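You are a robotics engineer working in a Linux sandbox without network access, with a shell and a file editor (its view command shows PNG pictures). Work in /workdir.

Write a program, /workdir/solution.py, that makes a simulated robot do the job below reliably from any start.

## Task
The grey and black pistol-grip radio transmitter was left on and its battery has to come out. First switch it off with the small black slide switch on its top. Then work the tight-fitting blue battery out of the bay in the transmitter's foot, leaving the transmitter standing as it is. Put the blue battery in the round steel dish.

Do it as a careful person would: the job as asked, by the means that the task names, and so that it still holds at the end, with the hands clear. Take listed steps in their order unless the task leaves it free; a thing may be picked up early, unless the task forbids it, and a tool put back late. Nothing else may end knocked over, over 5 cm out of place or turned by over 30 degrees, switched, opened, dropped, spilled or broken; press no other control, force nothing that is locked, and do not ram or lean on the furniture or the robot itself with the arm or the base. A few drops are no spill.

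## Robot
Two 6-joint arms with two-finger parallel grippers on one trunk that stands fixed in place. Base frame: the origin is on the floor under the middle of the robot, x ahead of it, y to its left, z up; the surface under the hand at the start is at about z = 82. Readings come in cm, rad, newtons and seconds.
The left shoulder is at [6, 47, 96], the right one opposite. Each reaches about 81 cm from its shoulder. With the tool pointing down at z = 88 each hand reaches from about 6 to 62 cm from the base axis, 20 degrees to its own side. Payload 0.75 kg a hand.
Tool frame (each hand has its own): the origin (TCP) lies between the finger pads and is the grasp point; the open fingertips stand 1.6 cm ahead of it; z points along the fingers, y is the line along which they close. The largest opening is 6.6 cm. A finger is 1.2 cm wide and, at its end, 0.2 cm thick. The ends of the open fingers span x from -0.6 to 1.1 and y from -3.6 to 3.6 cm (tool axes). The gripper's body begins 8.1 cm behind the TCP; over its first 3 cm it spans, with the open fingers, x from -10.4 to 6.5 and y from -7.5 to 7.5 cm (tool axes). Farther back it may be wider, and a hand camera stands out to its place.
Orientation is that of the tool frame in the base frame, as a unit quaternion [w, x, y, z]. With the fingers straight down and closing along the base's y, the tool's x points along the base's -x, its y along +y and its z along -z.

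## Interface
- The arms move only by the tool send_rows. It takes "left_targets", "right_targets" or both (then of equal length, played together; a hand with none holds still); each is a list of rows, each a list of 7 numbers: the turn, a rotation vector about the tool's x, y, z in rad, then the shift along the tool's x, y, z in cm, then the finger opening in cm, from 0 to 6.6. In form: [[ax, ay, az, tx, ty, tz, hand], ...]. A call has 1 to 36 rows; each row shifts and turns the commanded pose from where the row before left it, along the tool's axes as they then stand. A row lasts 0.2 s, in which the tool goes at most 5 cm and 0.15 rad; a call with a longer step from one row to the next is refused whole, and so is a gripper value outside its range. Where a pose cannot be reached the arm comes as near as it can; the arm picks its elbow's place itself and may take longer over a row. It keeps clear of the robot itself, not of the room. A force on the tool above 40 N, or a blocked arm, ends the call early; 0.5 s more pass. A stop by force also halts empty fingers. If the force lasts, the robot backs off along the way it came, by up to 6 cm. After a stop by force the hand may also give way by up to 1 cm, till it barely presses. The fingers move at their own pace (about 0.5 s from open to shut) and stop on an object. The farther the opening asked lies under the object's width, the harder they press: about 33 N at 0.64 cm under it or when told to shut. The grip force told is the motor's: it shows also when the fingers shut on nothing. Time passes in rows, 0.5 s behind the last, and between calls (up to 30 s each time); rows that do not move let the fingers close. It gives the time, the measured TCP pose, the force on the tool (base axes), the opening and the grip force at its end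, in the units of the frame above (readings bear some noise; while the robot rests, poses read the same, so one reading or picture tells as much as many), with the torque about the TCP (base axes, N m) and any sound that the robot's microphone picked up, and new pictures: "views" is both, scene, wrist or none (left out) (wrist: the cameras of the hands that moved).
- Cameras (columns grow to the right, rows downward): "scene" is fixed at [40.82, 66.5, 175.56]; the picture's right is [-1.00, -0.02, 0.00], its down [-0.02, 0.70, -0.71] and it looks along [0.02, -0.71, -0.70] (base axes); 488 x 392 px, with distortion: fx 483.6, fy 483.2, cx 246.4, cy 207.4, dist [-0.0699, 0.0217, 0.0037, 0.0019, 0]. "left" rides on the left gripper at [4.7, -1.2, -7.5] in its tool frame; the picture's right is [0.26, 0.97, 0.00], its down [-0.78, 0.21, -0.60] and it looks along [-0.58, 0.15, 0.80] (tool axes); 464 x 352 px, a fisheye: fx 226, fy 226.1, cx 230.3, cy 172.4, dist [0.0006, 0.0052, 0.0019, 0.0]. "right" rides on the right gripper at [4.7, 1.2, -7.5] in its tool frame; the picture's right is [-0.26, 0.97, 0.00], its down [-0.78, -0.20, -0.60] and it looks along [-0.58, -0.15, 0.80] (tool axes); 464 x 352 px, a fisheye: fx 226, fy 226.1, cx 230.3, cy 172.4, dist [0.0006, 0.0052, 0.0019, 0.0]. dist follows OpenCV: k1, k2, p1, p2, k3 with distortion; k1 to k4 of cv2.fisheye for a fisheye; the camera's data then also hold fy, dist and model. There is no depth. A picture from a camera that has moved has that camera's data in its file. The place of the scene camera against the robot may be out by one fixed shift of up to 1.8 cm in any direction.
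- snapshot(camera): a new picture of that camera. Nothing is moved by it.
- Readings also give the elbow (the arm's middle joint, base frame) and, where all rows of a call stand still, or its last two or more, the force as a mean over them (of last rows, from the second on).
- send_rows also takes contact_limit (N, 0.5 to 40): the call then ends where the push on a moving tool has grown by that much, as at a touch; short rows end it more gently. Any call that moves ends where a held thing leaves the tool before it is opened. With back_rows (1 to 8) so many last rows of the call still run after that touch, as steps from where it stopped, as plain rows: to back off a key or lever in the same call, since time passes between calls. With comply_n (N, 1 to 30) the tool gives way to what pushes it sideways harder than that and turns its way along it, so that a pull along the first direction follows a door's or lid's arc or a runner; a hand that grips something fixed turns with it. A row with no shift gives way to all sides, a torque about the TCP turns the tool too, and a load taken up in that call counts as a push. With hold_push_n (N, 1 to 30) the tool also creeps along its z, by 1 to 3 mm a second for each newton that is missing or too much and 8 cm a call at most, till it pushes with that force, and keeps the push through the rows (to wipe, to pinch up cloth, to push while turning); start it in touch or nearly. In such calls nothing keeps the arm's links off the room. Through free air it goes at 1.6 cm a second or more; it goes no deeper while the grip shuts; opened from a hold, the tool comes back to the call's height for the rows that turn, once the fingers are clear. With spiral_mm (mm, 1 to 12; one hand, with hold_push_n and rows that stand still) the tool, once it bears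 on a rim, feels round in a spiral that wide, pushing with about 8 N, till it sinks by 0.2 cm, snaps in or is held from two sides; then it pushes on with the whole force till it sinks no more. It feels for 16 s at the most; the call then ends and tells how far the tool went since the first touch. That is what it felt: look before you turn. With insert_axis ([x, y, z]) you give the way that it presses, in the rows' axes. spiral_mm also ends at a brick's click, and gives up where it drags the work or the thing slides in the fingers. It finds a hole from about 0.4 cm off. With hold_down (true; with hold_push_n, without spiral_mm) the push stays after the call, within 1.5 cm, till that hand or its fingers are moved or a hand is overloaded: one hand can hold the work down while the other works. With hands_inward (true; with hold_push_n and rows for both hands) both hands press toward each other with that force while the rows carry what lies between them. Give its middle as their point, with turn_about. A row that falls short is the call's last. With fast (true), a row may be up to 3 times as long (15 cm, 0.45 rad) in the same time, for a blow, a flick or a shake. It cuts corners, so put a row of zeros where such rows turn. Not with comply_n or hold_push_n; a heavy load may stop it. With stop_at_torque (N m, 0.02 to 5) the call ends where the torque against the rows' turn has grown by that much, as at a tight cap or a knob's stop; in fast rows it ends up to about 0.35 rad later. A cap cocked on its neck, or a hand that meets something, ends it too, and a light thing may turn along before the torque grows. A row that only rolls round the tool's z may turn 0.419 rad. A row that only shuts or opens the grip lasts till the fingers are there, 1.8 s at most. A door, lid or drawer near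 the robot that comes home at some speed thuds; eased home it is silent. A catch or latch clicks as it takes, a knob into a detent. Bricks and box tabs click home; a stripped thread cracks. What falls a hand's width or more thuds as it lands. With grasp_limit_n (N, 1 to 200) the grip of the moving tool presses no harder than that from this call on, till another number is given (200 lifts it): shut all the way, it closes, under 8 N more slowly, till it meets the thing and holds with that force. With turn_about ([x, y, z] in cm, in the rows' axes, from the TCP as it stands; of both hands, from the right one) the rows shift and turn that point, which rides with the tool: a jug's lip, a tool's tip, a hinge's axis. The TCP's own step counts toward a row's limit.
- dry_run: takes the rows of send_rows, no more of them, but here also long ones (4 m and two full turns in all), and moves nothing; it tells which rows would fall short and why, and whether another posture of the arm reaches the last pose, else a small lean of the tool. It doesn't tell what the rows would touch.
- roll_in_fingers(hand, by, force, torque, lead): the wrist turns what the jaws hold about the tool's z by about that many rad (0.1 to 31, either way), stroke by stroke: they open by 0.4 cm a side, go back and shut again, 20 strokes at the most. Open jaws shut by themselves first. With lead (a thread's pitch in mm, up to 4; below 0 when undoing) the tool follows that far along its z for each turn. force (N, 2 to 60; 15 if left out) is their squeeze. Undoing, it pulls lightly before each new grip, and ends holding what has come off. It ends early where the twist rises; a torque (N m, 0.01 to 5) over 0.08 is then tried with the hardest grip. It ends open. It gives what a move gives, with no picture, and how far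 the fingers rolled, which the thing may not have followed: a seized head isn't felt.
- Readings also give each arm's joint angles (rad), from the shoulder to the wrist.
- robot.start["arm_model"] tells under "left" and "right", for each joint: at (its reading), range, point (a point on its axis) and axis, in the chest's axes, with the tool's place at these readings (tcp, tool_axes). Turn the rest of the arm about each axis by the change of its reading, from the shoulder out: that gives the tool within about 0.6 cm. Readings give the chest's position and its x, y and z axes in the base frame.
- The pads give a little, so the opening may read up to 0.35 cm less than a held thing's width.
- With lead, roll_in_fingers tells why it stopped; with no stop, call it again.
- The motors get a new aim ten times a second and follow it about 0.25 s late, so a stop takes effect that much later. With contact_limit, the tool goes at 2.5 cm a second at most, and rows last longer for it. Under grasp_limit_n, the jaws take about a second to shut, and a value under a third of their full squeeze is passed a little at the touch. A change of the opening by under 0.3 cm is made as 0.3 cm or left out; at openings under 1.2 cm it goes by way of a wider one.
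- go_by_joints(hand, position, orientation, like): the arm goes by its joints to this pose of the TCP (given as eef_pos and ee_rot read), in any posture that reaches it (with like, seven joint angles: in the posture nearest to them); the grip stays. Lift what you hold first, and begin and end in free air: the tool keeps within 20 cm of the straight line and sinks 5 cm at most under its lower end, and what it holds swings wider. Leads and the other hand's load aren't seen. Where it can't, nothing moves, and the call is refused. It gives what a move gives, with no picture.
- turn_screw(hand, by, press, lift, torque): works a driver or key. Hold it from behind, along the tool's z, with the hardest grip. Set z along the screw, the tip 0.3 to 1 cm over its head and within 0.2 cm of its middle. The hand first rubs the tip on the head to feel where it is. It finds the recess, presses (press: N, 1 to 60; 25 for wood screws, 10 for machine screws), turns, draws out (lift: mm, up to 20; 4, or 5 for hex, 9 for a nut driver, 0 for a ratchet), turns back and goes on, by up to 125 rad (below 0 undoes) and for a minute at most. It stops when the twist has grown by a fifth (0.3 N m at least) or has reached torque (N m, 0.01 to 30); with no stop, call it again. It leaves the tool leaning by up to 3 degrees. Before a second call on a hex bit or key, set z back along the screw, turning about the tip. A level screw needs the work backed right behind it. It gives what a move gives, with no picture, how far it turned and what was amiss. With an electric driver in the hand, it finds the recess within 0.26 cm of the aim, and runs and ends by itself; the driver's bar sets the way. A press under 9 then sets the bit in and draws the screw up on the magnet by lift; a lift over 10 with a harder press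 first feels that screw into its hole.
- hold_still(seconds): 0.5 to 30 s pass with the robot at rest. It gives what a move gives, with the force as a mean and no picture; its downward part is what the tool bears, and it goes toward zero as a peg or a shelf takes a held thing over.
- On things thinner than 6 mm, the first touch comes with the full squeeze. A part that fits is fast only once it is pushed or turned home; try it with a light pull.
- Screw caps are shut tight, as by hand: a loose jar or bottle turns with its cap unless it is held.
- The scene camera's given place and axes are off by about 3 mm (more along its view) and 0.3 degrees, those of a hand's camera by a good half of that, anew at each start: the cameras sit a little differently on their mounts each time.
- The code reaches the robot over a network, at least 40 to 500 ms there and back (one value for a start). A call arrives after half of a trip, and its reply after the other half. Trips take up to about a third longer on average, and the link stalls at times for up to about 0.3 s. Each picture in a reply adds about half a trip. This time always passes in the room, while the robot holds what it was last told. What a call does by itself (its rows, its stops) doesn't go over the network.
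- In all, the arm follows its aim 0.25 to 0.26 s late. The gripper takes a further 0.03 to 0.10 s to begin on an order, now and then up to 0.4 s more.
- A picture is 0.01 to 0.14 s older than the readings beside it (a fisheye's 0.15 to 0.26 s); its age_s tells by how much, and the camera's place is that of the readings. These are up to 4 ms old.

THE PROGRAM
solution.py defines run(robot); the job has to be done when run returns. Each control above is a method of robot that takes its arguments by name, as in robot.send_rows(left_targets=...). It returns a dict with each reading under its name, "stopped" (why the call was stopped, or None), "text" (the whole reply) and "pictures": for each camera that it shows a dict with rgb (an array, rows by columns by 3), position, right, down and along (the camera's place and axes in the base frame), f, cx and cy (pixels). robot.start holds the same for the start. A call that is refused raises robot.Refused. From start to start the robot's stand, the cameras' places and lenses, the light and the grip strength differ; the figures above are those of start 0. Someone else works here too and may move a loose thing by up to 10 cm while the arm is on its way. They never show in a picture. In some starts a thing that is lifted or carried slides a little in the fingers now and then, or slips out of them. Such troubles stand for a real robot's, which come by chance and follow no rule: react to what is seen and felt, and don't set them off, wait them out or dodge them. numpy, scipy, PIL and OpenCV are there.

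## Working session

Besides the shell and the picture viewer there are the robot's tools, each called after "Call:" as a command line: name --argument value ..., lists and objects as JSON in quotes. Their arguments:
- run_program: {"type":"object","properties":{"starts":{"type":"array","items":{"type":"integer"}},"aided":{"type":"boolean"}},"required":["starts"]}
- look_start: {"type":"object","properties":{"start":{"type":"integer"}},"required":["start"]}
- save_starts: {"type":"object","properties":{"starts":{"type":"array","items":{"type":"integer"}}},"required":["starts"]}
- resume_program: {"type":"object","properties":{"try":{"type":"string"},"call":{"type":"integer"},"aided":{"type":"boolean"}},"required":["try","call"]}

Start 0 reads:
time_s: 0.0
left_eef_pos: [30.08, 46.97, 115.8]
left_ee_rot: [-0.004, 0.0, 1.0, 0.001]
left_ft_force: [-0.2, 0.4, 0.3]
left_torque: [-0.01, 0.06, -0.02]
left_finger_gap: 6.6
left_grasp_force: 0.1
left_joint angles: [0.002, -0.335, 0.0, 1.585, -0.002, 1.899, 0.002]
left_elbow: [1.8, 47.01, 126.29]
right_eef_pos: [30.1, -46.96, 115.76]
right_ee_rot: [-0.004, 0.001, 1.0, 0.0]
right_ft_force: [0.6, -0.3, 1.4]
right_torque: [0.01, 0.09, -0.01]
right_finger_gap: 6.6
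right_grasp_force: 0.1
right_joint angles: [0.002, -0.335, 0.0, 1.585, 0.0, 1.901, 0.002]
right_elbow: [1.81, -47.0, 126.32]
chest position: [0.0, 0.0, 95.99]
chest axes: [[1.0, 0.0, 0.0], [0.0, 1.0, 0.0], [0.0, 0.0, 1.0]]
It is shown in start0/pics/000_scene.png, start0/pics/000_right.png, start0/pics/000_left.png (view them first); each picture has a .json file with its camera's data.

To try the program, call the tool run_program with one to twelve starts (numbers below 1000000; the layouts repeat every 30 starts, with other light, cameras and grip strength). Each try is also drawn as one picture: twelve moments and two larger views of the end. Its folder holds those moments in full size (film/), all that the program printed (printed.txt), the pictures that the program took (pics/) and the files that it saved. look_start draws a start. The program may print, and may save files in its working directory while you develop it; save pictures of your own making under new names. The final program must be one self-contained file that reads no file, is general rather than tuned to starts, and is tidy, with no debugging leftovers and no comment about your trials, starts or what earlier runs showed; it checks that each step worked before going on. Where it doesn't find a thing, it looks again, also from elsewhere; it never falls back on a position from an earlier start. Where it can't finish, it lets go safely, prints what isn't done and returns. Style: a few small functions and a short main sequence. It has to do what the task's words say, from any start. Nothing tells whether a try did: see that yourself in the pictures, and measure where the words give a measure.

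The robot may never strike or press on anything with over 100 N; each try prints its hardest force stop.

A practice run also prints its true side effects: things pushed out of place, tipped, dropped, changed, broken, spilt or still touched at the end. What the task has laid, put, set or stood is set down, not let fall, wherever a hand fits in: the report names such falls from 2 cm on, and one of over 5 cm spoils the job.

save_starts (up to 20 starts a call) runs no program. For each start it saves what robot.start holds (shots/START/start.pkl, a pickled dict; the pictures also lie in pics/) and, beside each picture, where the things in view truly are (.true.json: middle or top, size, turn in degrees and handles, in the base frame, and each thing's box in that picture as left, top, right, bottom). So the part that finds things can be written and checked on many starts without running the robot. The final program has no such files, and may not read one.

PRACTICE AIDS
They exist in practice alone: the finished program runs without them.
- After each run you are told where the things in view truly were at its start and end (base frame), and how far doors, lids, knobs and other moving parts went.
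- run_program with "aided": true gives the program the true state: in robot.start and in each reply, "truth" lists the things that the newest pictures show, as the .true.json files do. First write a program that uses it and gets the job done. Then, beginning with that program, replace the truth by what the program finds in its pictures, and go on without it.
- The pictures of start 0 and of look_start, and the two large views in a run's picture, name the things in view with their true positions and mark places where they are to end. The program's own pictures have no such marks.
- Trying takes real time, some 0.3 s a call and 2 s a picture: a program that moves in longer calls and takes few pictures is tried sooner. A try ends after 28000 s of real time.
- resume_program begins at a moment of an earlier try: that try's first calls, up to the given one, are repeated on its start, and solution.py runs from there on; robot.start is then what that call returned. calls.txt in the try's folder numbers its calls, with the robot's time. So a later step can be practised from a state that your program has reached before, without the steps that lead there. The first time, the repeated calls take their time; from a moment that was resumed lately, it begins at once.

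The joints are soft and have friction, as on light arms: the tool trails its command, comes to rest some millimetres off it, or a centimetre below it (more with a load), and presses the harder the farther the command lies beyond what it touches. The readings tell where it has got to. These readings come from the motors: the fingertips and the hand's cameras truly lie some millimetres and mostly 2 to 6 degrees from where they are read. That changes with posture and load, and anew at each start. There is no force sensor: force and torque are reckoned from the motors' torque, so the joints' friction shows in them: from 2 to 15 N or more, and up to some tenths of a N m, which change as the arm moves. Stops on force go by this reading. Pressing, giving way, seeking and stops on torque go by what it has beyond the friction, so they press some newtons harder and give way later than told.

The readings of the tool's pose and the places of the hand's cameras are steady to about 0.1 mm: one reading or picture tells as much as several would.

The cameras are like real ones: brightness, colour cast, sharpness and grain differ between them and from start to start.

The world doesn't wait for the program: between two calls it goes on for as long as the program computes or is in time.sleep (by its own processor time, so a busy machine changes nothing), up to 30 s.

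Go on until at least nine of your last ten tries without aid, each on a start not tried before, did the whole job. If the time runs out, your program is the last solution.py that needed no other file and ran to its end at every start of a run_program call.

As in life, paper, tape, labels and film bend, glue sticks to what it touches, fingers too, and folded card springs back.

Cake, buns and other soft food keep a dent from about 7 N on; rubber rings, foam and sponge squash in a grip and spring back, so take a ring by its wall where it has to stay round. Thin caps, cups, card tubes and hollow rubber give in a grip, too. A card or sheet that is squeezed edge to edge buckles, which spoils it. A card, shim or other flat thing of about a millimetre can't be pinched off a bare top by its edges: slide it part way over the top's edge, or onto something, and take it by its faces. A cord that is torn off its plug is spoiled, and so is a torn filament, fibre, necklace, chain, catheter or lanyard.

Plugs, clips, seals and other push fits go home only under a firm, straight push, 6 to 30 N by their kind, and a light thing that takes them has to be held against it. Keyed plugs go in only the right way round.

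```bash
cd /workdir; ls -laR . | head -50; for f in start0/pics/*.json; do echo $f; cat $f; echo; done; nproc; free -g; python3 -V; pip list 2>/dev/null
```

```text
.:
total 16
drwxr-xr-x  4 agent agent 4096 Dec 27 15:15 .
drwxr-xr-x 22 root  root  4096 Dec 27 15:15 ..
drwxr-xr-x  2 agent agent 4096 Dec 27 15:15 pics
drwxr-xr-x  3 agent agent 4096 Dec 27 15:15 start0

./pics:
total 8
drwxr-xr-x 2 agent agent 4096 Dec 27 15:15 .
drwxr-xr-x 4 agent agent 4096 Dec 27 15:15 ..

./start0:
total 12
drwxr-xr-x 3 agent agent 4096 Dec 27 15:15 .
drwxr-xr-x 4 agent agent 4096 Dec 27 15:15 ..
drwxr-xr-x 2 agent agent 4096 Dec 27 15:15 pics

./start0/pics:
total 696
drwxr-xr-x 2 agent agent   4096 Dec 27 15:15 .
drwxr-xr-x 3 agent agent   4096 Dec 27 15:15 ..
-rw-r--r-- 1 agent agent    267 Jan  1  1970 000_left.json
-rw-r--r-- 1 agent agent 195025 Jan  1  1970 000_left.png
-rw-r--r-- 1 agent agent    271 Jan  1  1970 000_right.json
-rw-r--r-- 1 agent agent 230325 Jan  1  1970 000_right.png
-rw-r--r-- 1 agent agent    271 Jan  1  1970 000_scene.json
-rw-r--r-- 1 agent agent 258056 Jan  1  1970 000_scene.png
start0/pics/000_left.json
{"position": [25.53, 45.63, 123.36], "right": [-0.2566, 0.9665, 0.003], "down": [0.7792, 0.2051, 0.5922], "along": [0.5718, 0.1543, -0.8057], "f": 226.0, "cx": 230.3, "cy": 172.4, "fy": 226.1, "dist": [0.0006, 0.0052, 0.0019, 0.0], "model": "fisheye", "age_s": 0.201}
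start0/pics/000_right.json
{"position": [25.31, -45.69, 123.24], "right": [0.2566, 0.9665, -0.0014], "down": [0.7797, -0.2062, 0.5912], "along": [0.5711, -0.1528, -0.8065], "f": 226.0, "cx": 230.3, "cy": 172.4, "fy": 226.1, "dist": [0.0006, 0.0052, 0.0019, 0.0], "model": "fisheye", "age_s": 0.199}
start0/pics/000_scene.json
{"position": [40.82, 66.5, 175.56], "right": [-0.9997, -0.023, 0.0], "down": [-0.0161, 0.703, -0.711], "along": [0.0163, -0.7108, -0.7032], "f": 483.6, "cx": 246.4, "cy": 207.4, "fy": 483.2, "dist": [-0.0699, 0.0217, 0.0037, 0.0019, 0], "model": "radial", "age_s": 0.099}
2
               total        used        free      shared  buff/cache   available
Mem:               3           0           3           0           0           3
Swap:              0           0           0
Python 3.13.15
```

View /workdir/start0/pics/000_scene.png

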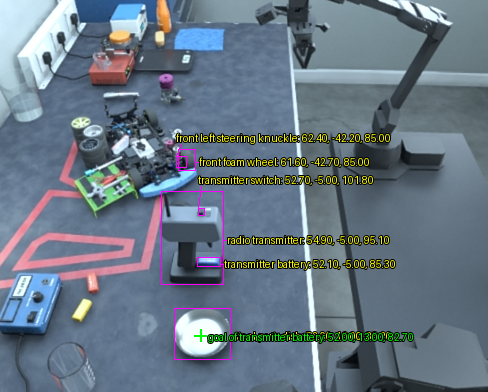

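View /workdir/start0/pics/000_right.png

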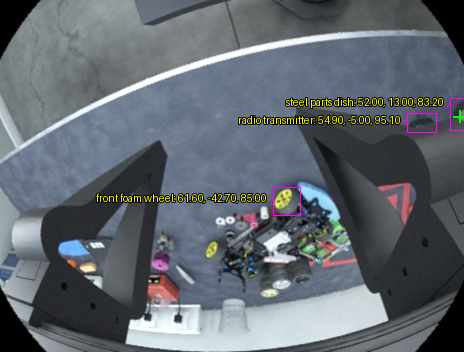

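View /workdir/start0/pics/000_left.png

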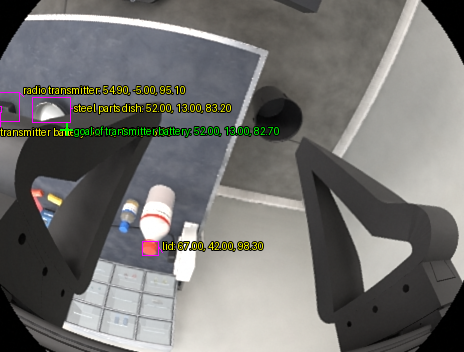

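Call:
save_starts --starts '[0,1,2,3,4,5,6,7,8,9,10,11,12,13,14,15,16,17,18,19]'

```text
shots/0: start.pkl, pics/000_scene.true.json, pics/000_right.true.json, pics/000_left.true.json
shots/1: start.pkl, pics/000_scene.true.json, pics/000_right.true.json, pics/000_left.true.json
shots/2: start.pkl, pics/000_scene.true.json, pics/000_right.true.json, pics/000_left.true.json
shots/3: start.pkl, pics/000_scene.true.json, pics/000_right.true.json, pics/000_left.true.json
shots/4: start.pkl, pics/000_scene.true.json, pics/000_right.true.json, pics/000_left.true.json
shots/5: start.pkl, pics/000_scene.true.json, pics/000_right.true.json, pics/000_left.true.json
shots/6: start.pkl, pics/000_scene.true.json, pics/000_right.true.json, pics/000_left.true.json
shots/7: start.pkl, pics/000_scene.true.json, pics/000_right.true.json, pics/000_left.true.json
shots/8: start.pkl, pics/000_scene.true.json, pics/000_right.true.json, pics/000_left.true.json
shots/9: start.pkl, pics/000_scene.true.json, pics/000_right.true.json, pics/000_left.true.json
shots/10: start.pkl, pics/000_scene.true.json, pics/000_right.true.json, pics/000_left.true.json
shots/11: start.pkl, pics/000_scene.true.json, pics/000_right.true.json, pics/000_left.true.json
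shots/12: start.pkl, pics/000_scene.true.json, pics/000_right.true.json, pics/000_left.true.json
shots/13: start.pkl, pics/000_scene.true.json, pics/000_right.true.json, pics/000_left.true.json
shots/14: start.pkl, pics/000_scene.true.json, pics/000_right.true.json, pics/000_left.true.json
shots/15: start.pkl, pics/000_scene.true.json, pics/000_right.true.json, pics/000_left.true.json
shots/16: start.pkl, pics/000_scene.true.json, pics/000_right.true.json, pics/000_left.true.json
shots/17: start.pkl, pics/000_scene.true.json, pics/000_right.true.json, pics/000_left.true.json
shots/18: start.pkl, pics/000_scene.true.json, pics/000_right.true.json, pics/000_left.true.json
shots/19: start.pkl, pics/000_scene.true.json, pics/000_right.true.json, pics/000_left.true.json
```

Call:
look_start --start 1

```text
time_s: 0.0
left_eef_pos: [30.06, 47.05, 115.78]
left_ee_rot: [-0.004, -0.001, 1.0, 0.001]
left_ft_force: [-0.5, -0.6, 0.3]
left_torque: [-0.02, -0.03, -0.04]
left_finger_gap: 6.6
left_grasp_force: 0.0
left_joint angles: [0.0, -0.335, 0.0, 1.585, -0.002, 1.901, 0.0]
left_elbow: [1.72, 47.01, 126.31]
right_eef_pos: [30.02, -47.03, 115.85]
right_ee_rot: [-0.003, -0.001, 1.0, -0.001]
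right_ft_force: [0.3, 0.1, 0.2]
right_torque: [0.02, 0.0, 0.0]
right_finger_gap: 6.6
right_grasp_force: 0.0
right_joint angles: [0.0, -0.337, 0.0, 1.585, -0.002, 1.901, -0.003]
right_elbow: [1.69, -47.01, 126.31]
chest position: [0.01, -0.0, 95.99]
chest axes: [[1.0, 0.0, 0.0], [0.0, 1.0, 0.0], [0.0, 0.0, 1.0]]
pictures: runs/002_start1/pics/000_scene.png, runs/002_start1/pics/000_right.png, runs/002_start1/pics/000_left.png
```

Call:
save_starts --starts '[20,21,22,23,24,25,26,27,28,29,30,31,32,33,34,35,36,37,38,39]'

```text
shots/20: start.pkl, pics/000_scene.true.json, pics/000_right.true.json, pics/000_left.true.json
shots/21: start.pkl, pics/000_scene.true.json, pics/000_right.true.json, pics/000_left.true.json
shots/22: start.pkl, pics/000_scene.true.json, pics/000_right.true.json, pics/000_left.true.json
shots/23: start.pkl, pics/000_scene.true.json, pics/000_right.true.json, pics/000_left.true.json
shots/24: start.pkl, pics/000_scene.true.json, pics/000_right.true.json, pics/000_left.true.json
shots/25: start.pkl, pics/000_scene.true.json, pics/000_right.true.json, pics/000_left.true.json
shots/26: start.pkl, pics/000_scene.true.json, pics/000_right.true.json, pics/000_left.true.json
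shots/27: start.pkl, pics/000_scene.true.json, pics/000_right.true.json, pics/000_left.true.json
shots/28: start.pkl, pics/000_scene.true.json, pics/000_right.true.json, pics/000_left.true.json
shots/29: start.pkl, pics/000_scene.true.json, pics/000_right.true.json, pics/000_left.true.json
shots/30: start.pkl, pics/000_scene.true.json, pics/000_right.true.json, pics/000_left.true.json
shots/31: start.pkl, pics/000_scene.true.json, pics/000_right.true.json, pics/000_left.true.json
shots/32: start.pkl, pics/000_scene.true.json, pics/000_right.true.json, pics/000_left.true.json
shots/33: start.pkl, pics/000_scene.true.json, pics/000_right.true.json, pics/000_left.true.json
shots/34: start.pkl, pics/000_scene.true.json, pics/000_right.true.json, pics/000_left.true.json
shots/35: start.pkl, pics/000_scene.true.json, pics/000_right.true.json, pics/000_left.true.json
shots/36: start.pkl, pics/000_scene.true.json, pics/000_right.true.json, pics/000_left.true.json
shots/37: start.pkl, pics/000_scene.true.json, pics/000_right.true.json, pics/000_left.true.json
shots/38: start.pkl, pics/000_scene.true.json, pics/000_right.true.json, pics/000_left.true.json
shots/39: start.pkl, pics/000_scene.true.json, pics/000_right.true.json, pics/000_left.true.json
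```

```bash
cd /workdir; ls -R shots/0; cat shots/0/pics/000_scene.true.json; echo; python3 -c "
import pickle
d=pickle.load(open('shots/0/start.pkl','rb'))
for k,v in d.items():
    if k=='pictures':
        for c,p in v.items(): print(c,{a:(b if a!='rgb' else b.shape) for a,b in p.items()})
    else: print(k,v)
"; python3 -c "
import numpy, scipy, cv2, PIL; print(numpy.__version__, scipy.__version__, cv2.__version__, PIL.__version__)"; python3 -c "import matplotlib"; python3 -c "import torch"; python3 -c "import sklearn"; which gcc g++ cc
```

```text
shots/0:
pics
start.pkl

shots/0/pics:
000_left.json
000_left.png
000_left.true.json
000_right.json
000_right.png
000_right.true.json
000_scene.json
000_scene.png
000_scene.true.json
{"time_s": 0.0, "things": [{"name": "transmitter switch", "centre": [52.7, -5.0, 101.8], "handles": [[52.7, -5.0, 101.9]], "moves": "slides", "axis": [1.0, 0.0, 0.0], "now": 1.2, "shut_open": [0.0, 1.2], "box": [198, 208, 204, 215]}, {"name": "radio transmitter", "centre": [54.9, -5.0, 95.1], "size": [12.9, 8.4, 26.2], "yaw": 0.0, "tilt": 0, "foot_top_z": [82.0, 108.2], "box": [161, 191, 223, 284]}, {"name": "transmitter battery", "centre": [52.1, -5.0, 85.3], "size": [5.2, 2.1, 1.4], "yaw": 0.0, "tilt": 0, "foot_top_z": [84.6, 86.0], "box": [197, 257, 220, 266]}, {"name": "steel parts dish", "centre": [52.0, 13.0, 83.2], "size": [11.6, 11.3, 2.5], "yaw": -90.0, "tilt": 0, "foot_top_z": [82.0, 84.5], "box": [174, 308, 230, 359]}, {"name": "lid", "centre": [67.0, 42.0, 98.3], "size": [3.0, 3.0, 1.6], "yaw": -90.0, "tilt": 0, "foot_top_z": [97.5, 99.1]}, {"name": "front foam wheel", "centre": [61.6, -42.7, 85.0], "size": [6.1, 6.1, 2.6], "yaw": -57.0, "tilt": 90, "foot_top_z": [81.9, 88.1], "box": [178, 149, 195, 170]}, {"name": "front left steering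 knuckle", "centre": [62.4, -42.2, 85.0], "moves": "turns", "axis": [0.0, 0.0, 1.0], "pivot": [62.4, -42.2, 85.0], "now": -0.0, "shut_open": [-18.0, 18.0], "box": [176, 156, 186, 167]}]}
stopped None
text time_s: 0.0
left_eef_pos: [30.08, 46.97, 115.8]
left_ee_rot: [-0.004, 0.0, 1.0, 0.001]
left_ft_force: [-0.2, 0.4, 0.3]
left_torque: [-0.01, 0.06, -0.02]
left_finger_gap: 6.6
left_grasp_force: 0.1
left_joint angles: [0.002, -0.335, 0.0, 1.585, -0.002, 1.899, 0.002]
left_elbow: [1.8, 47.01, 126.29]
right_eef_pos: [30.1, -46.96, 115.76]
right_ee_rot: [-0.004, 0.001, 1.0, 0.0]
right_ft_force: [0.6, -0.3, 1.4]
right_torque: [0.01, 0.09, -0.01]
right_finger_gap: 6.6
right_grasp_force: 0.1
right_joint angles: [0.002, -0.335, 0.0, 1.585, 0.0, 1.901, 0.002]
right_elbow: [1.81, -47.0, 126.32]
chest position: [0.0, 0.0, 95.99]
chest axes: [[1.0, 0.0, 0.0], [0.0, 1.0, 0.0], [0.0, 0.0, 1.0]]
time_s 0.0
left_eef_pos [30.08, 46.97, 115.8]
left_ee_rot [-0.004, 0.0, 1.0, 0.001]
left_ft_force [-0.2, 0.4, 0.3]
left_torque [-0.01, 0.06, -0.02]
left_finger_gap 6.6
left_grasp_force 0.1
left_joint angles [0.002, -0.335, 0.0, 1.585, -0.002, 1.899, 0.002]
left_elbow [1.8, 47.01, 126.29]
right_eef_pos [30.1, -46.96, 115.76]
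right_ee_rot [-0.004, 0.001, 1.0, 0.0]
right_ft_force [0.6, -0.3, 1.4]
right_torque [0.01, 0.09, -0.01]
right_finger_gap 6.6
right_grasp_force 0.1
right_joint angles [0.002, -0.335, 0.0, 1.585, 0.0, 1.901, 0.002]
right_elbow [1.81, -47.0, 126.32]
chest position [0.0, 0.0, 95.99]
chest axes [[1.0, 0.0, 0.0], [0.0, 1.0, 0.0], [0.0, 0.0, 1.0]]
scene {'position': array([ 40.82,  66.5 , 175.56]), 'right': array([-0.9997, -0.023 ,  0.    ]), 'down': array([-0.0161,  0.703 , -0.711 ]), 'along': array([ 0.0163, -0.7108, -0.7032]), 'f': 483.6, 'cx': 246.4, 'cy': 207.4, 'fy': 483.2, 'dist': array([-0.0699,  0.0217,  0.0037,  0.0019,  0.    ]), 'model': 'radial', 'age_s': 0.099, 'rgb': (392, 488, 3)}
right {'position': array([ 25.31, -45.69, 123.24]), 'right': array([ 0.2566,  0.9665, -0.0014]), 'down': array([ 0.7797, -0.2062,  0.5912]), 'along': array([ 0.5711, -0.1528, -0.8065]), 'f': 226.0, 'cx': 230.3, 'cy': 172.4, 'fy': 226.1, 'dist': array([0.0006, 0.0052, 0.0019, 0.    ]), 'model': 'fisheye', 'age_s': 0.199, 'rgb': (352, 464, 3)}
left {'position': array([ 25.53,  45.63, 123.36]), 'right': array([-0.2566,  0.9665,  0.003 ]), 'down': array([0.7792, 0.2051, 0.5922]), 'along': array([ 0.5718,  0.1543, -0.8057]), 'f': 226.0, 'cx': 230.3, 'cy': 172.4, 'fy': 226.1, 'dist': array([0.0006, 0.0052, 0.0019, 0.    ]), 'model': 'fisheye', 'age_s': 0.201, 'rgb': (352, 464, 3)}
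arm_model {'left': {'at': [0.00227, -0.3351, 0.0, 1.58424, -0.0014, 1.89979, 0.00105], 'range': [[-3.05433, 3.05433], [-1.81514, 1.22173], [0.0, 0.0], [0.03491, 3.10669], [-3.05433, 3.05433], [-1.8326, 2.19911], [-3.05433, 3.05433]], 'point': [[6.0, 47.0, -4.81], [6.0, 47.0, 0.0], [6.0, 47.0, 0.0], [1.76, 47.01, 30.29], [20.73, 46.97, 36.61], [30.22, 46.94, 39.77], [30.14, 46.96, 29.3]], 'axis': [[0.0, 0.0, -1.0], [0.0023, 1.0, 0.0], [0.0, 0.0, 0.0], [0.0023, 1.0, 0.0], [-0.9487, 0.0022, -0.3162], [0.0019, 1.0, 0.0013], [0.0073, -0.0013, 1.0]], 'slides': [False, False, False, False, False, False, False], 'tcp': [30.08, 46.97, 19.8], 'tool_axes': [[-1.0, 0.0, 0.0065], [0.0, 1.0, 0.0013], [-0.0065, 0.0013, -1.0]]}, 'right': {'at': [0.00192, -0.33493, 0.0, 1.58441, 0.0, 1.90014, 0.00227], 'range': [[-3.05433, 3.05433], [-1.81514, 1.22173], [0.0, 0.0], [0.03491, 3.10669], [-3.05433, 3.05433], [-1.8326, 2.19911], [-3.05433, 3.05433]], 'point': [[6.0, -47.0, -4.8], [6.0, -47.0, 0.0], [6.0, -47.0, 0.0], [1.76, -47.01, 30.29], [20.74, -46.97, 36.61], [30.23, -46.95, 39.76], [30.15, -46.95, 29.29]], 'axis': [[0.0, 0.0, 1.0], [-0.0019, 1.0, 0.0], [0.0, 0.0, 0.0], [-0.0019, 1.0, 0.0], [0.9488, 0.0018, 0.3158], [-0.0019, 1.0, -0.0001], [-0.008, -0.0001, -1.0]], 'slides': [False, False, False, False, False, False, False], 'tcp': [30.08, -46.95, 19.79], 'tool_axes': [[-1.0, 0.0012, 0.0072], [0.0012, 1.0, -0.0001], [-0.0072, -0.0001, -1.0]]}}
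2.3.5 1.16.1 4.12.0 12.3.0Traceback (most recent call last):
  File "<string>", line 1, in <module>
    import matplotlib
ModuleNotFoundError: No module named 'matplotlib'
Traceback (most recent call last):
  File "<string>", line 1, in <module>
    import torch
ModuleNotFoundError: No module named 'torch'
Traceback (most recent call last):
  File "<string>", line 1, in <module>
    import sklearn
ModuleNotFoundError: No module named 'sklearn'
which: no gcc in (/usr/local/sbin:/usr/local/bin:/usr/sbin:/usr/bin:/sbin:/bin)
which: no g++ in (/usr/local/sbin:/usr/local/bin:/usr/sbin:/usr/bin:/sbin:/bin)
which: no cc in (/usr/local/sbin:/usr/local/bin:/usr/sbin:/usr/bin:/sbin:/bin)
```

```bash
cd /workdir; mkdir -p dev; cat > dev/lst.py <<'E'
import json,pickle,numpy as np
for s in range(40):
    t=json.load(open(f'shots/{s}/pics/000_scene.true.json'))['things']
    d={x['name']:x for x in t}
    st=pickle.load(open(f'shots/{s}/start.pkl','rb'))
    sw=d.get('transmitter switch');r=d.get('radio transmitter');b=d.get('transmitter battery');di=d.get('steel parts dish')
    print(s,'sw',sw['centre'],sw['axis'],sw['now'],sw['shut_open'],'| tx',r['centre'],r['size'],r['yaw'],r['foot_top_z'],'| b',b['centre'],b['size'],b['yaw'],'| d',di['centre'],di['size'], 'cam',st['pictures']['scene']['position'], st['left_eef_pos'])
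E
python3 dev/lst.py
python3 -c "
import cv2,numpy as np
for k in range(4):
    ims=[cv2.imread(f'shots/{s}/pics/000_scene.png') for s in range(k*9,k*9+9)]
    ims=[cv2.resize(i,(488,392)) for i in ims]
    cv2.imwrite(f'dev/m{k}.png',np.vstack([np.hstack(ims[i*3:i*3+3]) for i in range(3)]))
"
```

```text
0 sw [52.7, -5.0, 101.8] [1.0, 0.0, 0.0] 1.2 [0.0, 1.2] | tx [54.9, -5.0, 95.1] [12.9, 8.4, 26.2] 0.0 [82.0, 108.2] | b [52.1, -5.0, 85.3] [5.2, 2.1, 1.4] 0.0 | d [52.0, 13.0, 83.2] [11.6, 11.3, 2.5] cam [ 40.82  66.5  175.56] [30.08, 46.97, 115.8]
1 sw [47.7, 0.0, 101.8] [1.0, 0.0, 0.0] 1.2 [0.0, 1.2] | tx [49.9, 0.0, 95.1] [12.9, 8.4, 26.2] 0.0 [82.0, 108.2] | b [47.1, 0.0, 85.3] [5.2, 2.1, 1.4] 0.0 | d [47.0, 18.0, 83.2] [11.6, 11.3, 2.5] cam [ 67.5   65.55 168.07] [30.06, 47.05, 115.78]
2 sw [47.7, -5.0, 101.8] [1.0, 0.0, 0.0] 1.2 [0.0, 1.2] | tx [49.9, -5.0, 95.1] [12.9, 8.4, 26.2] 0.0 [82.0, 108.2] | b [47.1, -5.0, 85.3] [5.2, 2.1, 1.4] 0.0 | d [47.0, 13.0, 83.2] [11.6, 11.3, 2.5] cam [ 74.27 102.66 176.36] [30.04, 46.98, 115.83]
3 sw [52.7, -5.0, 101.8] [1.0, 0.0, 0.0] 1.2 [0.0, 1.2] | tx [54.9, -5.0, 95.1] [12.9, 8.4, 26.2] 0.0 [82.0, 108.2] | b [52.1, -5.0, 85.3] [5.2, 2.1, 1.4] 0.0 | d [52.0, 13.0, 83.2] [11.6, 11.3, 2.5] cam [ 58.54 106.37 179.6 ] [30.02, 47.03, 115.8]
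4 sw [47.7, 0.0, 101.8] [1.0, 0.0, 0.0] 1.2 [0.0, 1.2] | tx [49.9, 0.0, 95.1] [12.9, 8.4, 26.2] 0.0 [82.0, 108.2] | b [47.1, 0.0, 85.3] [5.2, 2.1, 1.4] 0.0 | d [47.0, 18.0, 83.2] [11.6, 11.3, 2.5] cam [-39.43  66.82 183.88] [30.01, 46.99, 115.82]
5 sw [47.7, -5.0, 101.8] [1.0, 0.0, 0.0] 1.2 [0.0, 1.2] | tx [49.9, -5.0, 95.1] [12.9, 8.4, 26.2] 0.0 [82.0, 108.2] | b [47.1, -5.0, 85.3] [5.2, 2.1, 1.4] 0.0 | d [47.0, 13.0, 83.2] [11.6, 11.3, 2.5] cam [ 60.32  64.01 172.96] [30.05, 46.98, 115.81]
6 sw [52.7, -5.0, 101.8] [1.0, 0.0, 0.0] 1.2 [0.0, 1.2] | tx [54.9, -5.0, 95.1] [12.9, 8.4, 26.2] 0.0 [82.0, 108.2] | b [52.1, -5.0, 85.3] [5.2, 2.1, 1.4] 0.0 | d [52.0, 13.0, 83.2] [11.6, 11.3, 2.5] cam [ 41.51 106.96 180.89] [30.05, 46.99, 115.85]
7 sw [47.7, 0.0, 101.8] [1.0, 0.0, 0.0] 1.2 [0.0, 1.2] | tx [49.9, 0.0, 95.1] [12.9, 8.4, 26.2] 0.0 [82.0, 108.2] | b [47.1, 0.0, 85.3] [5.2, 2.1, 1.4] 0.0 | d [47.0, 18.0, 83.2] [11.6, 11.3, 2.5] cam [ 81.41 102.05 171.92] [30.03, 47.01, 115.79]
8 sw [47.7, -5.0, 101.8] [1.0, 0.0, 0.0] 1.2 [0.0, 1.2] | tx [49.9, -5.0, 95.1] [12.9, 8.4, 26.2] 0.0 [82.0, 108.2] | b [47.1, -5.0, 85.3] [5.2, 2.1, 1.4] 0.0 | d [47.0, 13.0, 83.2] [11.6, 11.3, 2.5] cam [ 37.63  77.23 159.68] [30.04, 47.01, 115.8]
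9 sw [52.7, -5.0, 101.8] [1.0, 0.0, 0.0] 1.2 [0.0, 1.2] | tx [54.9, -5.0, 95.1] [12.9, 8.4, 26.2] 0.0 [82.0, 108.2] | b [52.1, -5.0, 85.3] [5.2, 2.1, 1.4] 0.0 | d [52.0, 13.0, 83.2] [11.6, 11.3, 2.5] cam [-19.47  78.46 188.34] [30.04, 47.04, 115.77]
10 sw [47.7, 0.0, 101.8] [1.0, 0.0, 0.0] 1.2 [0.0, 1.2] | tx [49.9, 0.0, 95.1] [12.9, 8.4, 26.2] 0.0 [82.0, 108.2] | b [47.1, 0.0, 85.3] [5.2, 2.1, 1.4] 0.0 | d [47.0, 18.0, 83.2] [11.6, 11.3, 2.5] cam [ 49.31 108.24 176.05] [30.04, 46.95, 115.83]
11 sw [47.7, -5.0, 101.8] [1.0, 0.0, 0.0] 1.2 [0.0, 1.2] | tx [49.9, -5.0, 95.1] [12.9, 8.4, 26.2] 0.0 [82.0, 108.2] | b [47.1, -5.0, 85.3] [5.2, 2.1, 1.4] 0.0 | d [47.0, 13.0, 83.2] [11.6, 11.3, 2.5] cam [ 92.16  79.12 194.6 ] [30.07, 46.97, 115.84]
12 sw [52.7, -5.0, 101.8] [1.0, 0.0, 0.0] 1.2 [0.0, 1.2] | tx [54.9, -5.0, 95.1] [12.9, 8.4, 26.2] 0.0 [82.0, 108.2] | b [52.1, -5.0, 85.3] [5.2, 2.1, 1.4] 0.0 | d [52.0, 13.0, 83.2] [11.6, 11.3, 2.5] cam [ 85.03  83.57 198.45] [30.05, 46.99, 115.77]
13 sw [47.7, 0.0, 101.8] [1.0, 0.0, 0.0] 1.2 [0.0, 1.2] | tx [49.9, 0.0, 95.1] [12.9, 8.4, 26.2] 0.0 [82.0, 108.2] | b [47.1, 0.0, 85.3] [5.2, 2.1, 1.4] 0.0 | d [47.0, 18.0, 83.2] [11.6, 11.3, 2.5] cam [ 84.72  59.13 163.87] [30.07, 46.96, 115.81]
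14 sw [47.7, -5.0, 101.8] [1.0, 0.0, 0.0] 1.2 [0.0, 1.2] | tx [49.9, -5.0, 95.1] [12.9, 8.4, 26.2] 0.0 [82.0, 108.2] | b [47.1, -5.0, 85.3] [5.2, 2.1, 1.4] 0.0 | d [47.0, 13.0, 83.2] [11.6, 11.3, 2.5] cam [ 40.72 -91.97 198.22] [30.04, 47.02, 115.85]
15 sw [52.7, -5.0, 101.8] [1.0, 0.0, 0.0] 1.2 [0.0, 1.2] | tx [54.9, -5.0, 95.1] [12.9, 8.4, 26.2] 0.0 [82.0, 108.2] | b [52.1, -5.0, 85.3] [5.2, 2.1, 1.4] 0.0 | d [52.0, 13.0, 83.2] [11.6, 11.3, 2.5] cam [ 60.63  74.64 162.96] [30.03, 47.05, 115.83]
16 sw [47.7, 0.0, 101.8] [1.0, 0.0, 0.0] 1.2 [0.0, 1.2] | tx [49.9, 0.0, 95.1] [12.9, 8.4, 26.2] 0.0 [82.0, 108.2] | b [47.1, 0.0, 85.3] [5.2, 2.1, 1.4] 0.0 | d [47.0, 18.0, 83.2] [11.6, 11.3, 2.5] cam [ 44.57  72.33 166.55] [30.06, 47.04, 115.8]
17 sw [47.7, -5.0, 101.8] [1.0, 0.0, 0.0] 1.2 [0.0, 1.2] | tx [49.9, -5.0, 95.1] [12.9, 8.4, 26.2] 0.0 [82.0, 108.2] | b [47.1, -5.0, 85.3] [5.2, 2.1, 1.4] 0.0 | d [47.0, 13.0, 83.2] [11.6, 11.3, 2.5] cam [ 40.64 104.96 180.97] [30.04, 47.05, 115.77]
18 sw [52.7, -5.0, 101.8] [1.0, 0.0, 0.0] 1.2 [0.0, 1.2] | tx [54.9, -5.0, 95.1] [12.9, 8.4, 26.2] 0.0 [82.0, 108.2] | b [52.1, -5.0, 85.3] [5.2, 2.1, 1.4] 0.0 | d [52.0, 13.0, 83.2] [11.6, 11.3, 2.5] cam [ 98.71  95.8  175.28] [30.06, 47.01, 115.77]
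19 sw [47.7, 0.0, 101.8] [1.0, 0.0, 0.0] 1.2 [0.0, 1.2] | tx [49.9, 0.0, 95.1] [12.9, 8.4, 26.2] 0.0 [82.0, 108.2] | b [47.1, 0.0, 85.3] [5.2, 2.1, 1.4] 0.0 | d [47.0, 18.0, 83.2] [11.6, 11.3, 2.5] cam [ 69.4  107.09 170.74] [30.02, 47.01, 115.82]
20 sw [47.7, -5.0, 101.8] [1.0, 0.0, 0.0] 1.2 [0.0, 1.2] | tx [49.9, -5.0, 95.1] [12.9, 8.4, 26.2] 0.0 [82.0, 108.2] | b [47.1, -5.0, 85.3] [5.2, 2.1, 1.4] 0.0 | d [47.0, 13.0, 83.2] [11.6, 11.3, 2.5] cam [ 55.02  77.28 156.97] [30.04, 47.04, 115.83]
21 sw [47.7, 0.0, 101.8] [1.0, 0.0, 0.0] 1.2 [0.0, 1.2] | tx [49.9, 0.0, 95.1] [12.9, 8.4, 26.2] 0.0 [82.0, 108.2] | b [47.1, 0.0, 85.3] [5.2, 2.1, 1.4] 0.0 | d [47.0, 18.0, 83.2] [11.6, 11.3, 2.5] cam [  0.88 -63.66 164.75] [30.06, 47.05, 115.83]
22 sw [47.7, -5.0, 101.8] [1.0, 0.0, 0.0] 1.2 [0.0, 1.2] | tx [49.9, -5.0, 95.1] [12.9, 8.4, 26.2] 0.0 [82.0, 108.2] | b [47.1, -5.0, 85.3] [5.2, 2.1, 1.4] 0.0 | d [47.0, 13.0, 83.2] [11.6, 11.3, 2.5] cam [ 42.74  70.05 169.72] [30.01, 47.04, 115.78]
23 sw [47.7, 0.0, 101.8] [1.0, 0.0, 0.0] 1.2 [0.0, 1.2] | tx [49.9, 0.0, 95.1] [12.9, 8.4, 26.2] 0.0 [82.0, 108.2] | b [47.1, 0.0, 85.3] [5.2, 2.1, 1.4] 0.0 | d [47.0, 18.0, 83.2] [11.6, 11.3, 2.5] cam [ -9.41  58.09 161.98] [30.07, 47.03, 115.78]
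24 sw [47.7, -5.0, 101.8] [1.0, 0.0, 0.0] 1.2 [0.0, 1.2] | tx [49.9, -5.0, 95.1] [12.9, 8.4, 26.2] 0.0 [82.0, 108.2] | b [47.1, -5.0, 85.3] [5.2, 2.1, 1.4] 0.0 | d [47.0, 13.0, 83.2] [11.6, 11.3, 2.5] cam [ 14.42 -48.79 184.06] [30.01, 46.96, 115.81]
25 sw [47.7, -5.0, 101.8] [1.0, 0.0, 0.0] 1.2 [0.0, 1.2] | tx [49.9, -5.0, 95.1] [12.9, 8.4, 26.2] 0.0 [82.0, 108.2] | b [47.1, -5.0, 85.3] [5.2, 2.1, 1.4] 0.0 | d [47.0, 13.0, 83.2] [11.6, 11.3, 2.5] cam [ 38.21  78.3  158.11] [30.01, 46.96, 115.79]
26 sw [47.7, -5.0, 101.8] [1.0, 0.0, 0.0] 1.2 [0.0, 1.2] | tx [49.9, -5.0, 95.1] [12.9, 8.4, 26.2] 0.0 [82.0, 108.2] | b [47.1, -5.0, 85.3] [5.2, 2.1, 1.4] 0.0 | d [47.0, 13.0, 83.2] [11.6, 11.3, 2.5] cam [ -7.17  59.37 162.76] [30.06, 47.03, 115.75]
27 sw [47.7, -5.0, 101.8] [1.0, 0.0, 0.0] 1.2 [0.0, 1.2] | tx [49.9, -5.0, 95.1] [12.9, 8.4, 26.2] 0.0 [82.0, 108.2] | b [47.1, -5.0, 85.3] [5.2, 2.1, 1.4] 0.0 | d [47.0, 13.0, 83.2] [11.6, 11.3, 2.5] cam [ 60.15  76.9  156.2 ] [30.02, 46.96, 115.8]
28 sw [47.7, -5.0, 101.8] [1.0, 0.0, 0.0] 1.2 [0.0, 1.2] | tx [49.9, -5.0, 95.1] [12.9, 8.4, 26.2] 0.0 [82.0, 108.2] | b [47.1, -5.0, 85.3] [5.2, 2.1, 1.4] 0.0 | d [47.0, 13.0, 83.2] [11.6, 11.3, 2.5] cam [ 23.4   64.75 173.52] [30.05, 46.93, 115.78]
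29 sw [47.7, -5.0, 101.8] [1.0, 0.0, 0.0] 1.2 [0.0, 1.2] | tx [49.9, -5.0, 95.1] [12.9, 8.4, 26.2] 0.0 [82.0, 108.2] | b [47.1, -5.0, 85.3] [5.2, 2.1, 1.4] 0.0 | d [47.0, 13.0, 83.2] [11.6, 11.3, 2.5] cam [ 55.41  75.86 158.75] [30.04, 47.06, 115.79]
30 sw [52.7, -5.0, 101.8] [1.0, 0.0, 0.0] 1.2 [0.0, 1.2] | tx [54.9, -5.0, 95.1] [12.9, 8.4, 26.2] 0.0 [82.0, 108.2] | b [52.1, -5.0, 85.3] [5.2, 2.1, 1.4] 0.0 | d [52.0, 13.0, 83.2] [11.6, 11.3, 2.5] cam [ 45.69  69.85 171.99] [30.08, 46.97, 115.8]
31 sw [47.7, 0.0, 101.8] [1.0, 0.0, 0.0] 1.2 [0.0, 1.2] | tx [49.9, 0.0, 95.1] [12.9, 8.4, 26.2] 0.0 [82.0, 108.2] | b [47.1, 0.0, 85.3] [5.2, 2.1, 1.4] 0.0 | d [47.0, 18.0, 83.2] [11.6, 11.3, 2.5] cam [ 67.03 104.04 177.13] [30.02, 47.04, 115.78]
32 sw [47.7, -5.0, 101.8] [1.0, 0.0, 0.0] 1.2 [0.0, 1.2] | tx [49.9, -5.0, 95.1] [12.9, 8.4, 26.2] 0.0 [82.0, 108.2] | b [47.1, -5.0, 85.3] [5.2, 2.1, 1.4] 0.0 | d [47.0, 13.0, 83.2] [11.6, 11.3, 2.5] cam [  7.23  61.24 171.27] [30.0, 46.95, 115.82]
33 sw [52.7, -5.0, 101.8] [1.0, 0.0, 0.0] 1.2 [0.0, 1.2] | tx [54.9, -5.0, 95.1] [12.9, 8.4, 26.2] 0.0 [82.0, 108.2] | b [52.1, -5.0, 85.3] [5.2, 2.1, 1.4] 0.0 | d [52.0, 13.0, 83.2] [11.6, 11.3, 2.5] cam [ 33.83  92.12 198.4 ] [30.02, 47.03, 115.82]
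34 sw [47.7, 0.0, 101.8] [1.0, 0.0, 0.0] 1.2 [0.0, 1.2] | tx [49.9, 0.0, 95.1] [12.9, 8.4, 26.2] 0.0 [82.0, 108.2] | b [47.1, 0.0, 85.3] [5.2, 2.1, 1.4] 0.0 | d [47.0, 18.0, 83.2] [11.6, 11.3, 2.5] cam [ 44.48  79.55 155.57] [30.06, 47.02, 115.82]
35 sw [47.7, -5.0, 101.8] [1.0, 0.0, 0.0] 1.2 [0.0, 1.2] | tx [49.9, -5.0, 95.1] [12.9, 8.4, 26.2] 0.0 [82.0, 108.2] | b [47.1, -5.0, 85.3] [5.2, 2.1, 1.4] 0.0 | d [47.0, 13.0, 83.2] [11.6, 11.3, 2.5] cam [-28.73  71.5  190.29] [30.03, 46.96, 115.79]
36 sw [52.7, -5.0, 101.8] [1.0, 0.0, 0.0] 1.2 [0.0, 1.2] | tx [54.9, -5.0, 95.1] [12.9, 8.4, 26.2] 0.0 [82.0, 108.2] | b [52.1, -5.0, 85.3] [5.2, 2.1, 1.4] 0.0 | d [52.0, 13.0, 83.2] [11.6, 11.3, 2.5] cam [ 16.02 -55.9  179.41] [30.05, 47.01, 115.84]
37 sw [47.7, 0.0, 101.8] [1.0, 0.0, 0.0] 1.2 [0.0, 1.2] | tx [49.9, 0.0, 95.1] [12.9, 8.4, 26.2] 0.0 [82.0, 108.2] | b [47.1, 0.0, 85.3] [5.2, 2.1, 1.4] 0.0 | d [47.0, 18.0, 83.2] [11.6, 11.3, 2.5] cam [-37.18  65.3  187.21] [30.03, 47.03, 115.81]
38 sw [47.7, -5.0, 101.8] [1.0, 0.0, 0.0] 1.2 [0.0, 1.2] | tx [49.9, -5.0, 95.1] [12.9, 8.4, 26.2] 0.0 [82.0, 108.2] | b [47.1, -5.0, 85.3] [5.2, 2.1, 1.4] 0.0 | d [47.0, 13.0, 83.2] [11.6, 11.3, 2.5] cam [ -8.6   56.05 164.98] [30.03, 46.99, 115.79]
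39 sw [52.7, -5.0, 101.8] [1.0, 0.0, 0.0] 1.2 [0.0, 1.2] | tx [54.9, -5.0, 95.1] [12.9, 8.4, 26.2] 0.0 [82.0, 108.2] | b [52.1, -5.0, 85.3] [5.2, 2.1, 1.4] 0.0 | d [52.0, 13.0, 83.2] [11.6, 11.3, 2.5] cam [ 32.7   64.77 175.63] [30.05, 47.04, 115.8]
```

View /workdir/dev/m0.png

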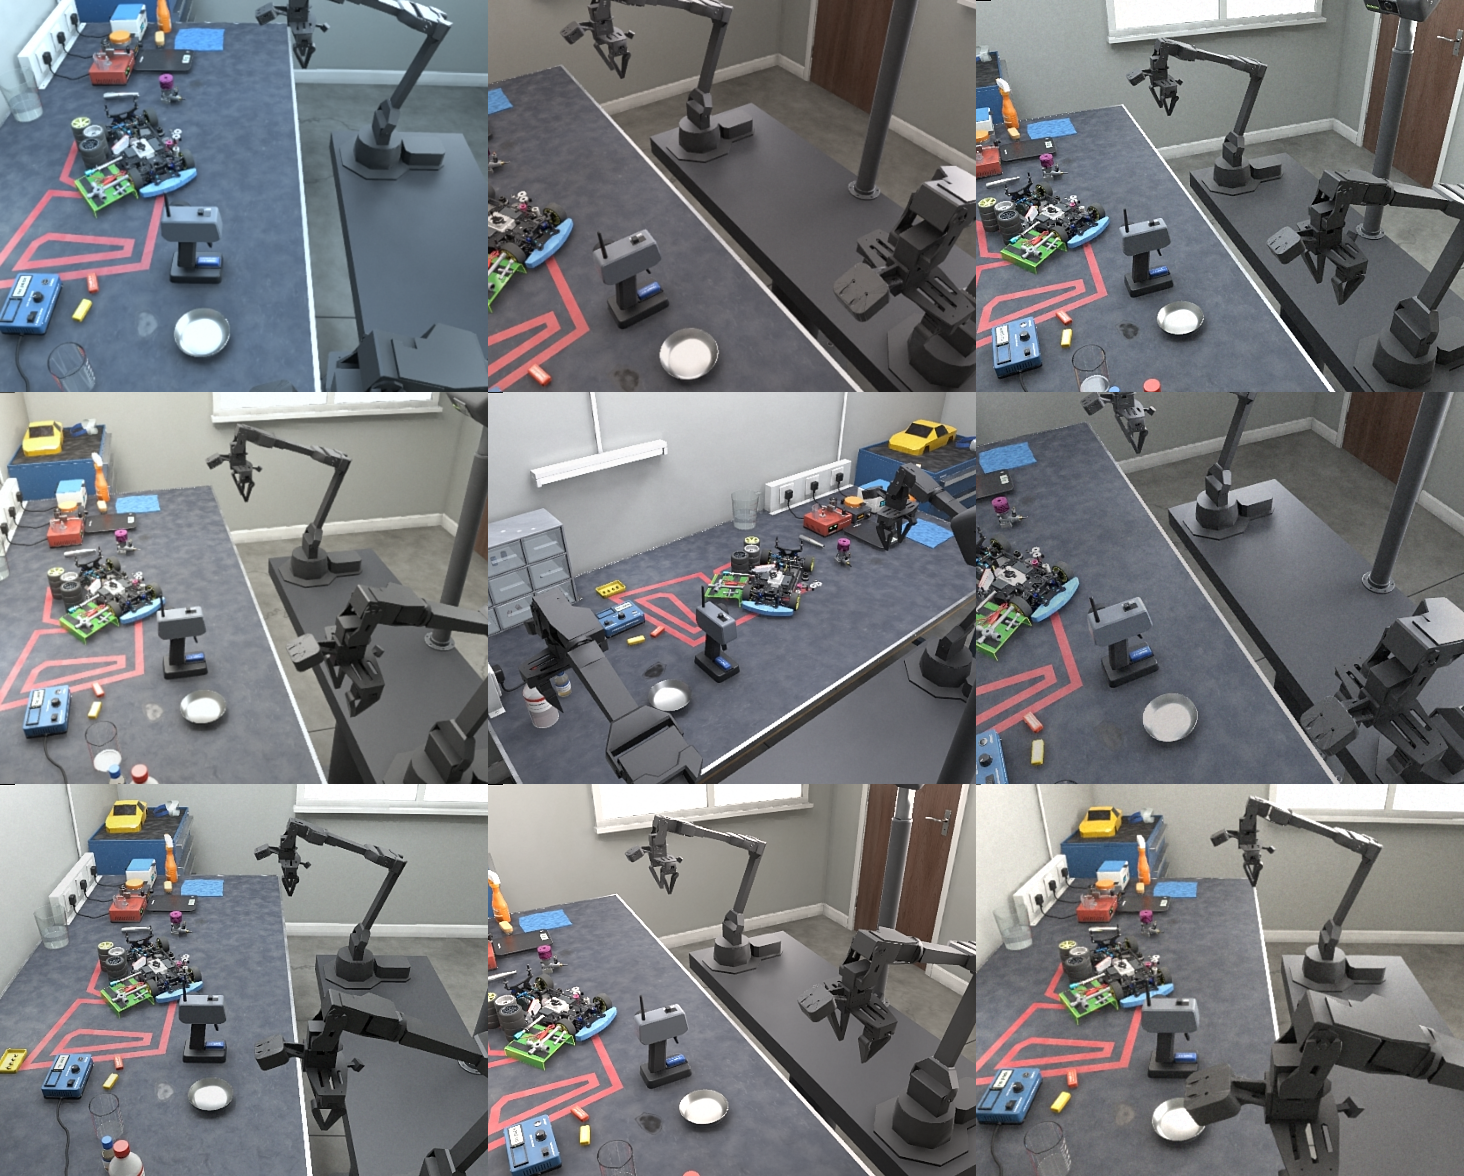

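```bash
cd /workdir; cat > dev/crop.py <<'E'
import cv2,numpy as np,json
def crop(s,sc=5):
    im=cv2.imread(f'shots/{s}/pics/000_scene.png')
    d={x['name']:x for x in json.load(open(f'shots/{s}/pics/000_scene.true.json'))['things']}
    l,t,r,b=d['radio transmitter']['box']
    cx,cy=(l+r)//2,(t+b)//2
    im=cv2.copyMakeBorder(im,60,60,60,60,cv2.BORDER_CONSTANT)
    return cv2.resize(im[cy+5:cy+115,cx+15:cx+105],None,fx=sc,fy=sc,interpolation=cv2.INTER_CUBIC)
if __name__=='__main__':
    ss=[0,1,5,13,14,21,23,36]
    ims=[crop(s,4) for s in ss]
    cv2.imwrite('dev/c.png',np.vstack([np.hstack(ims[:4]),np.hstack(ims[4:])]))
E
python3 dev/crop.py
```

```text
(no output)
```

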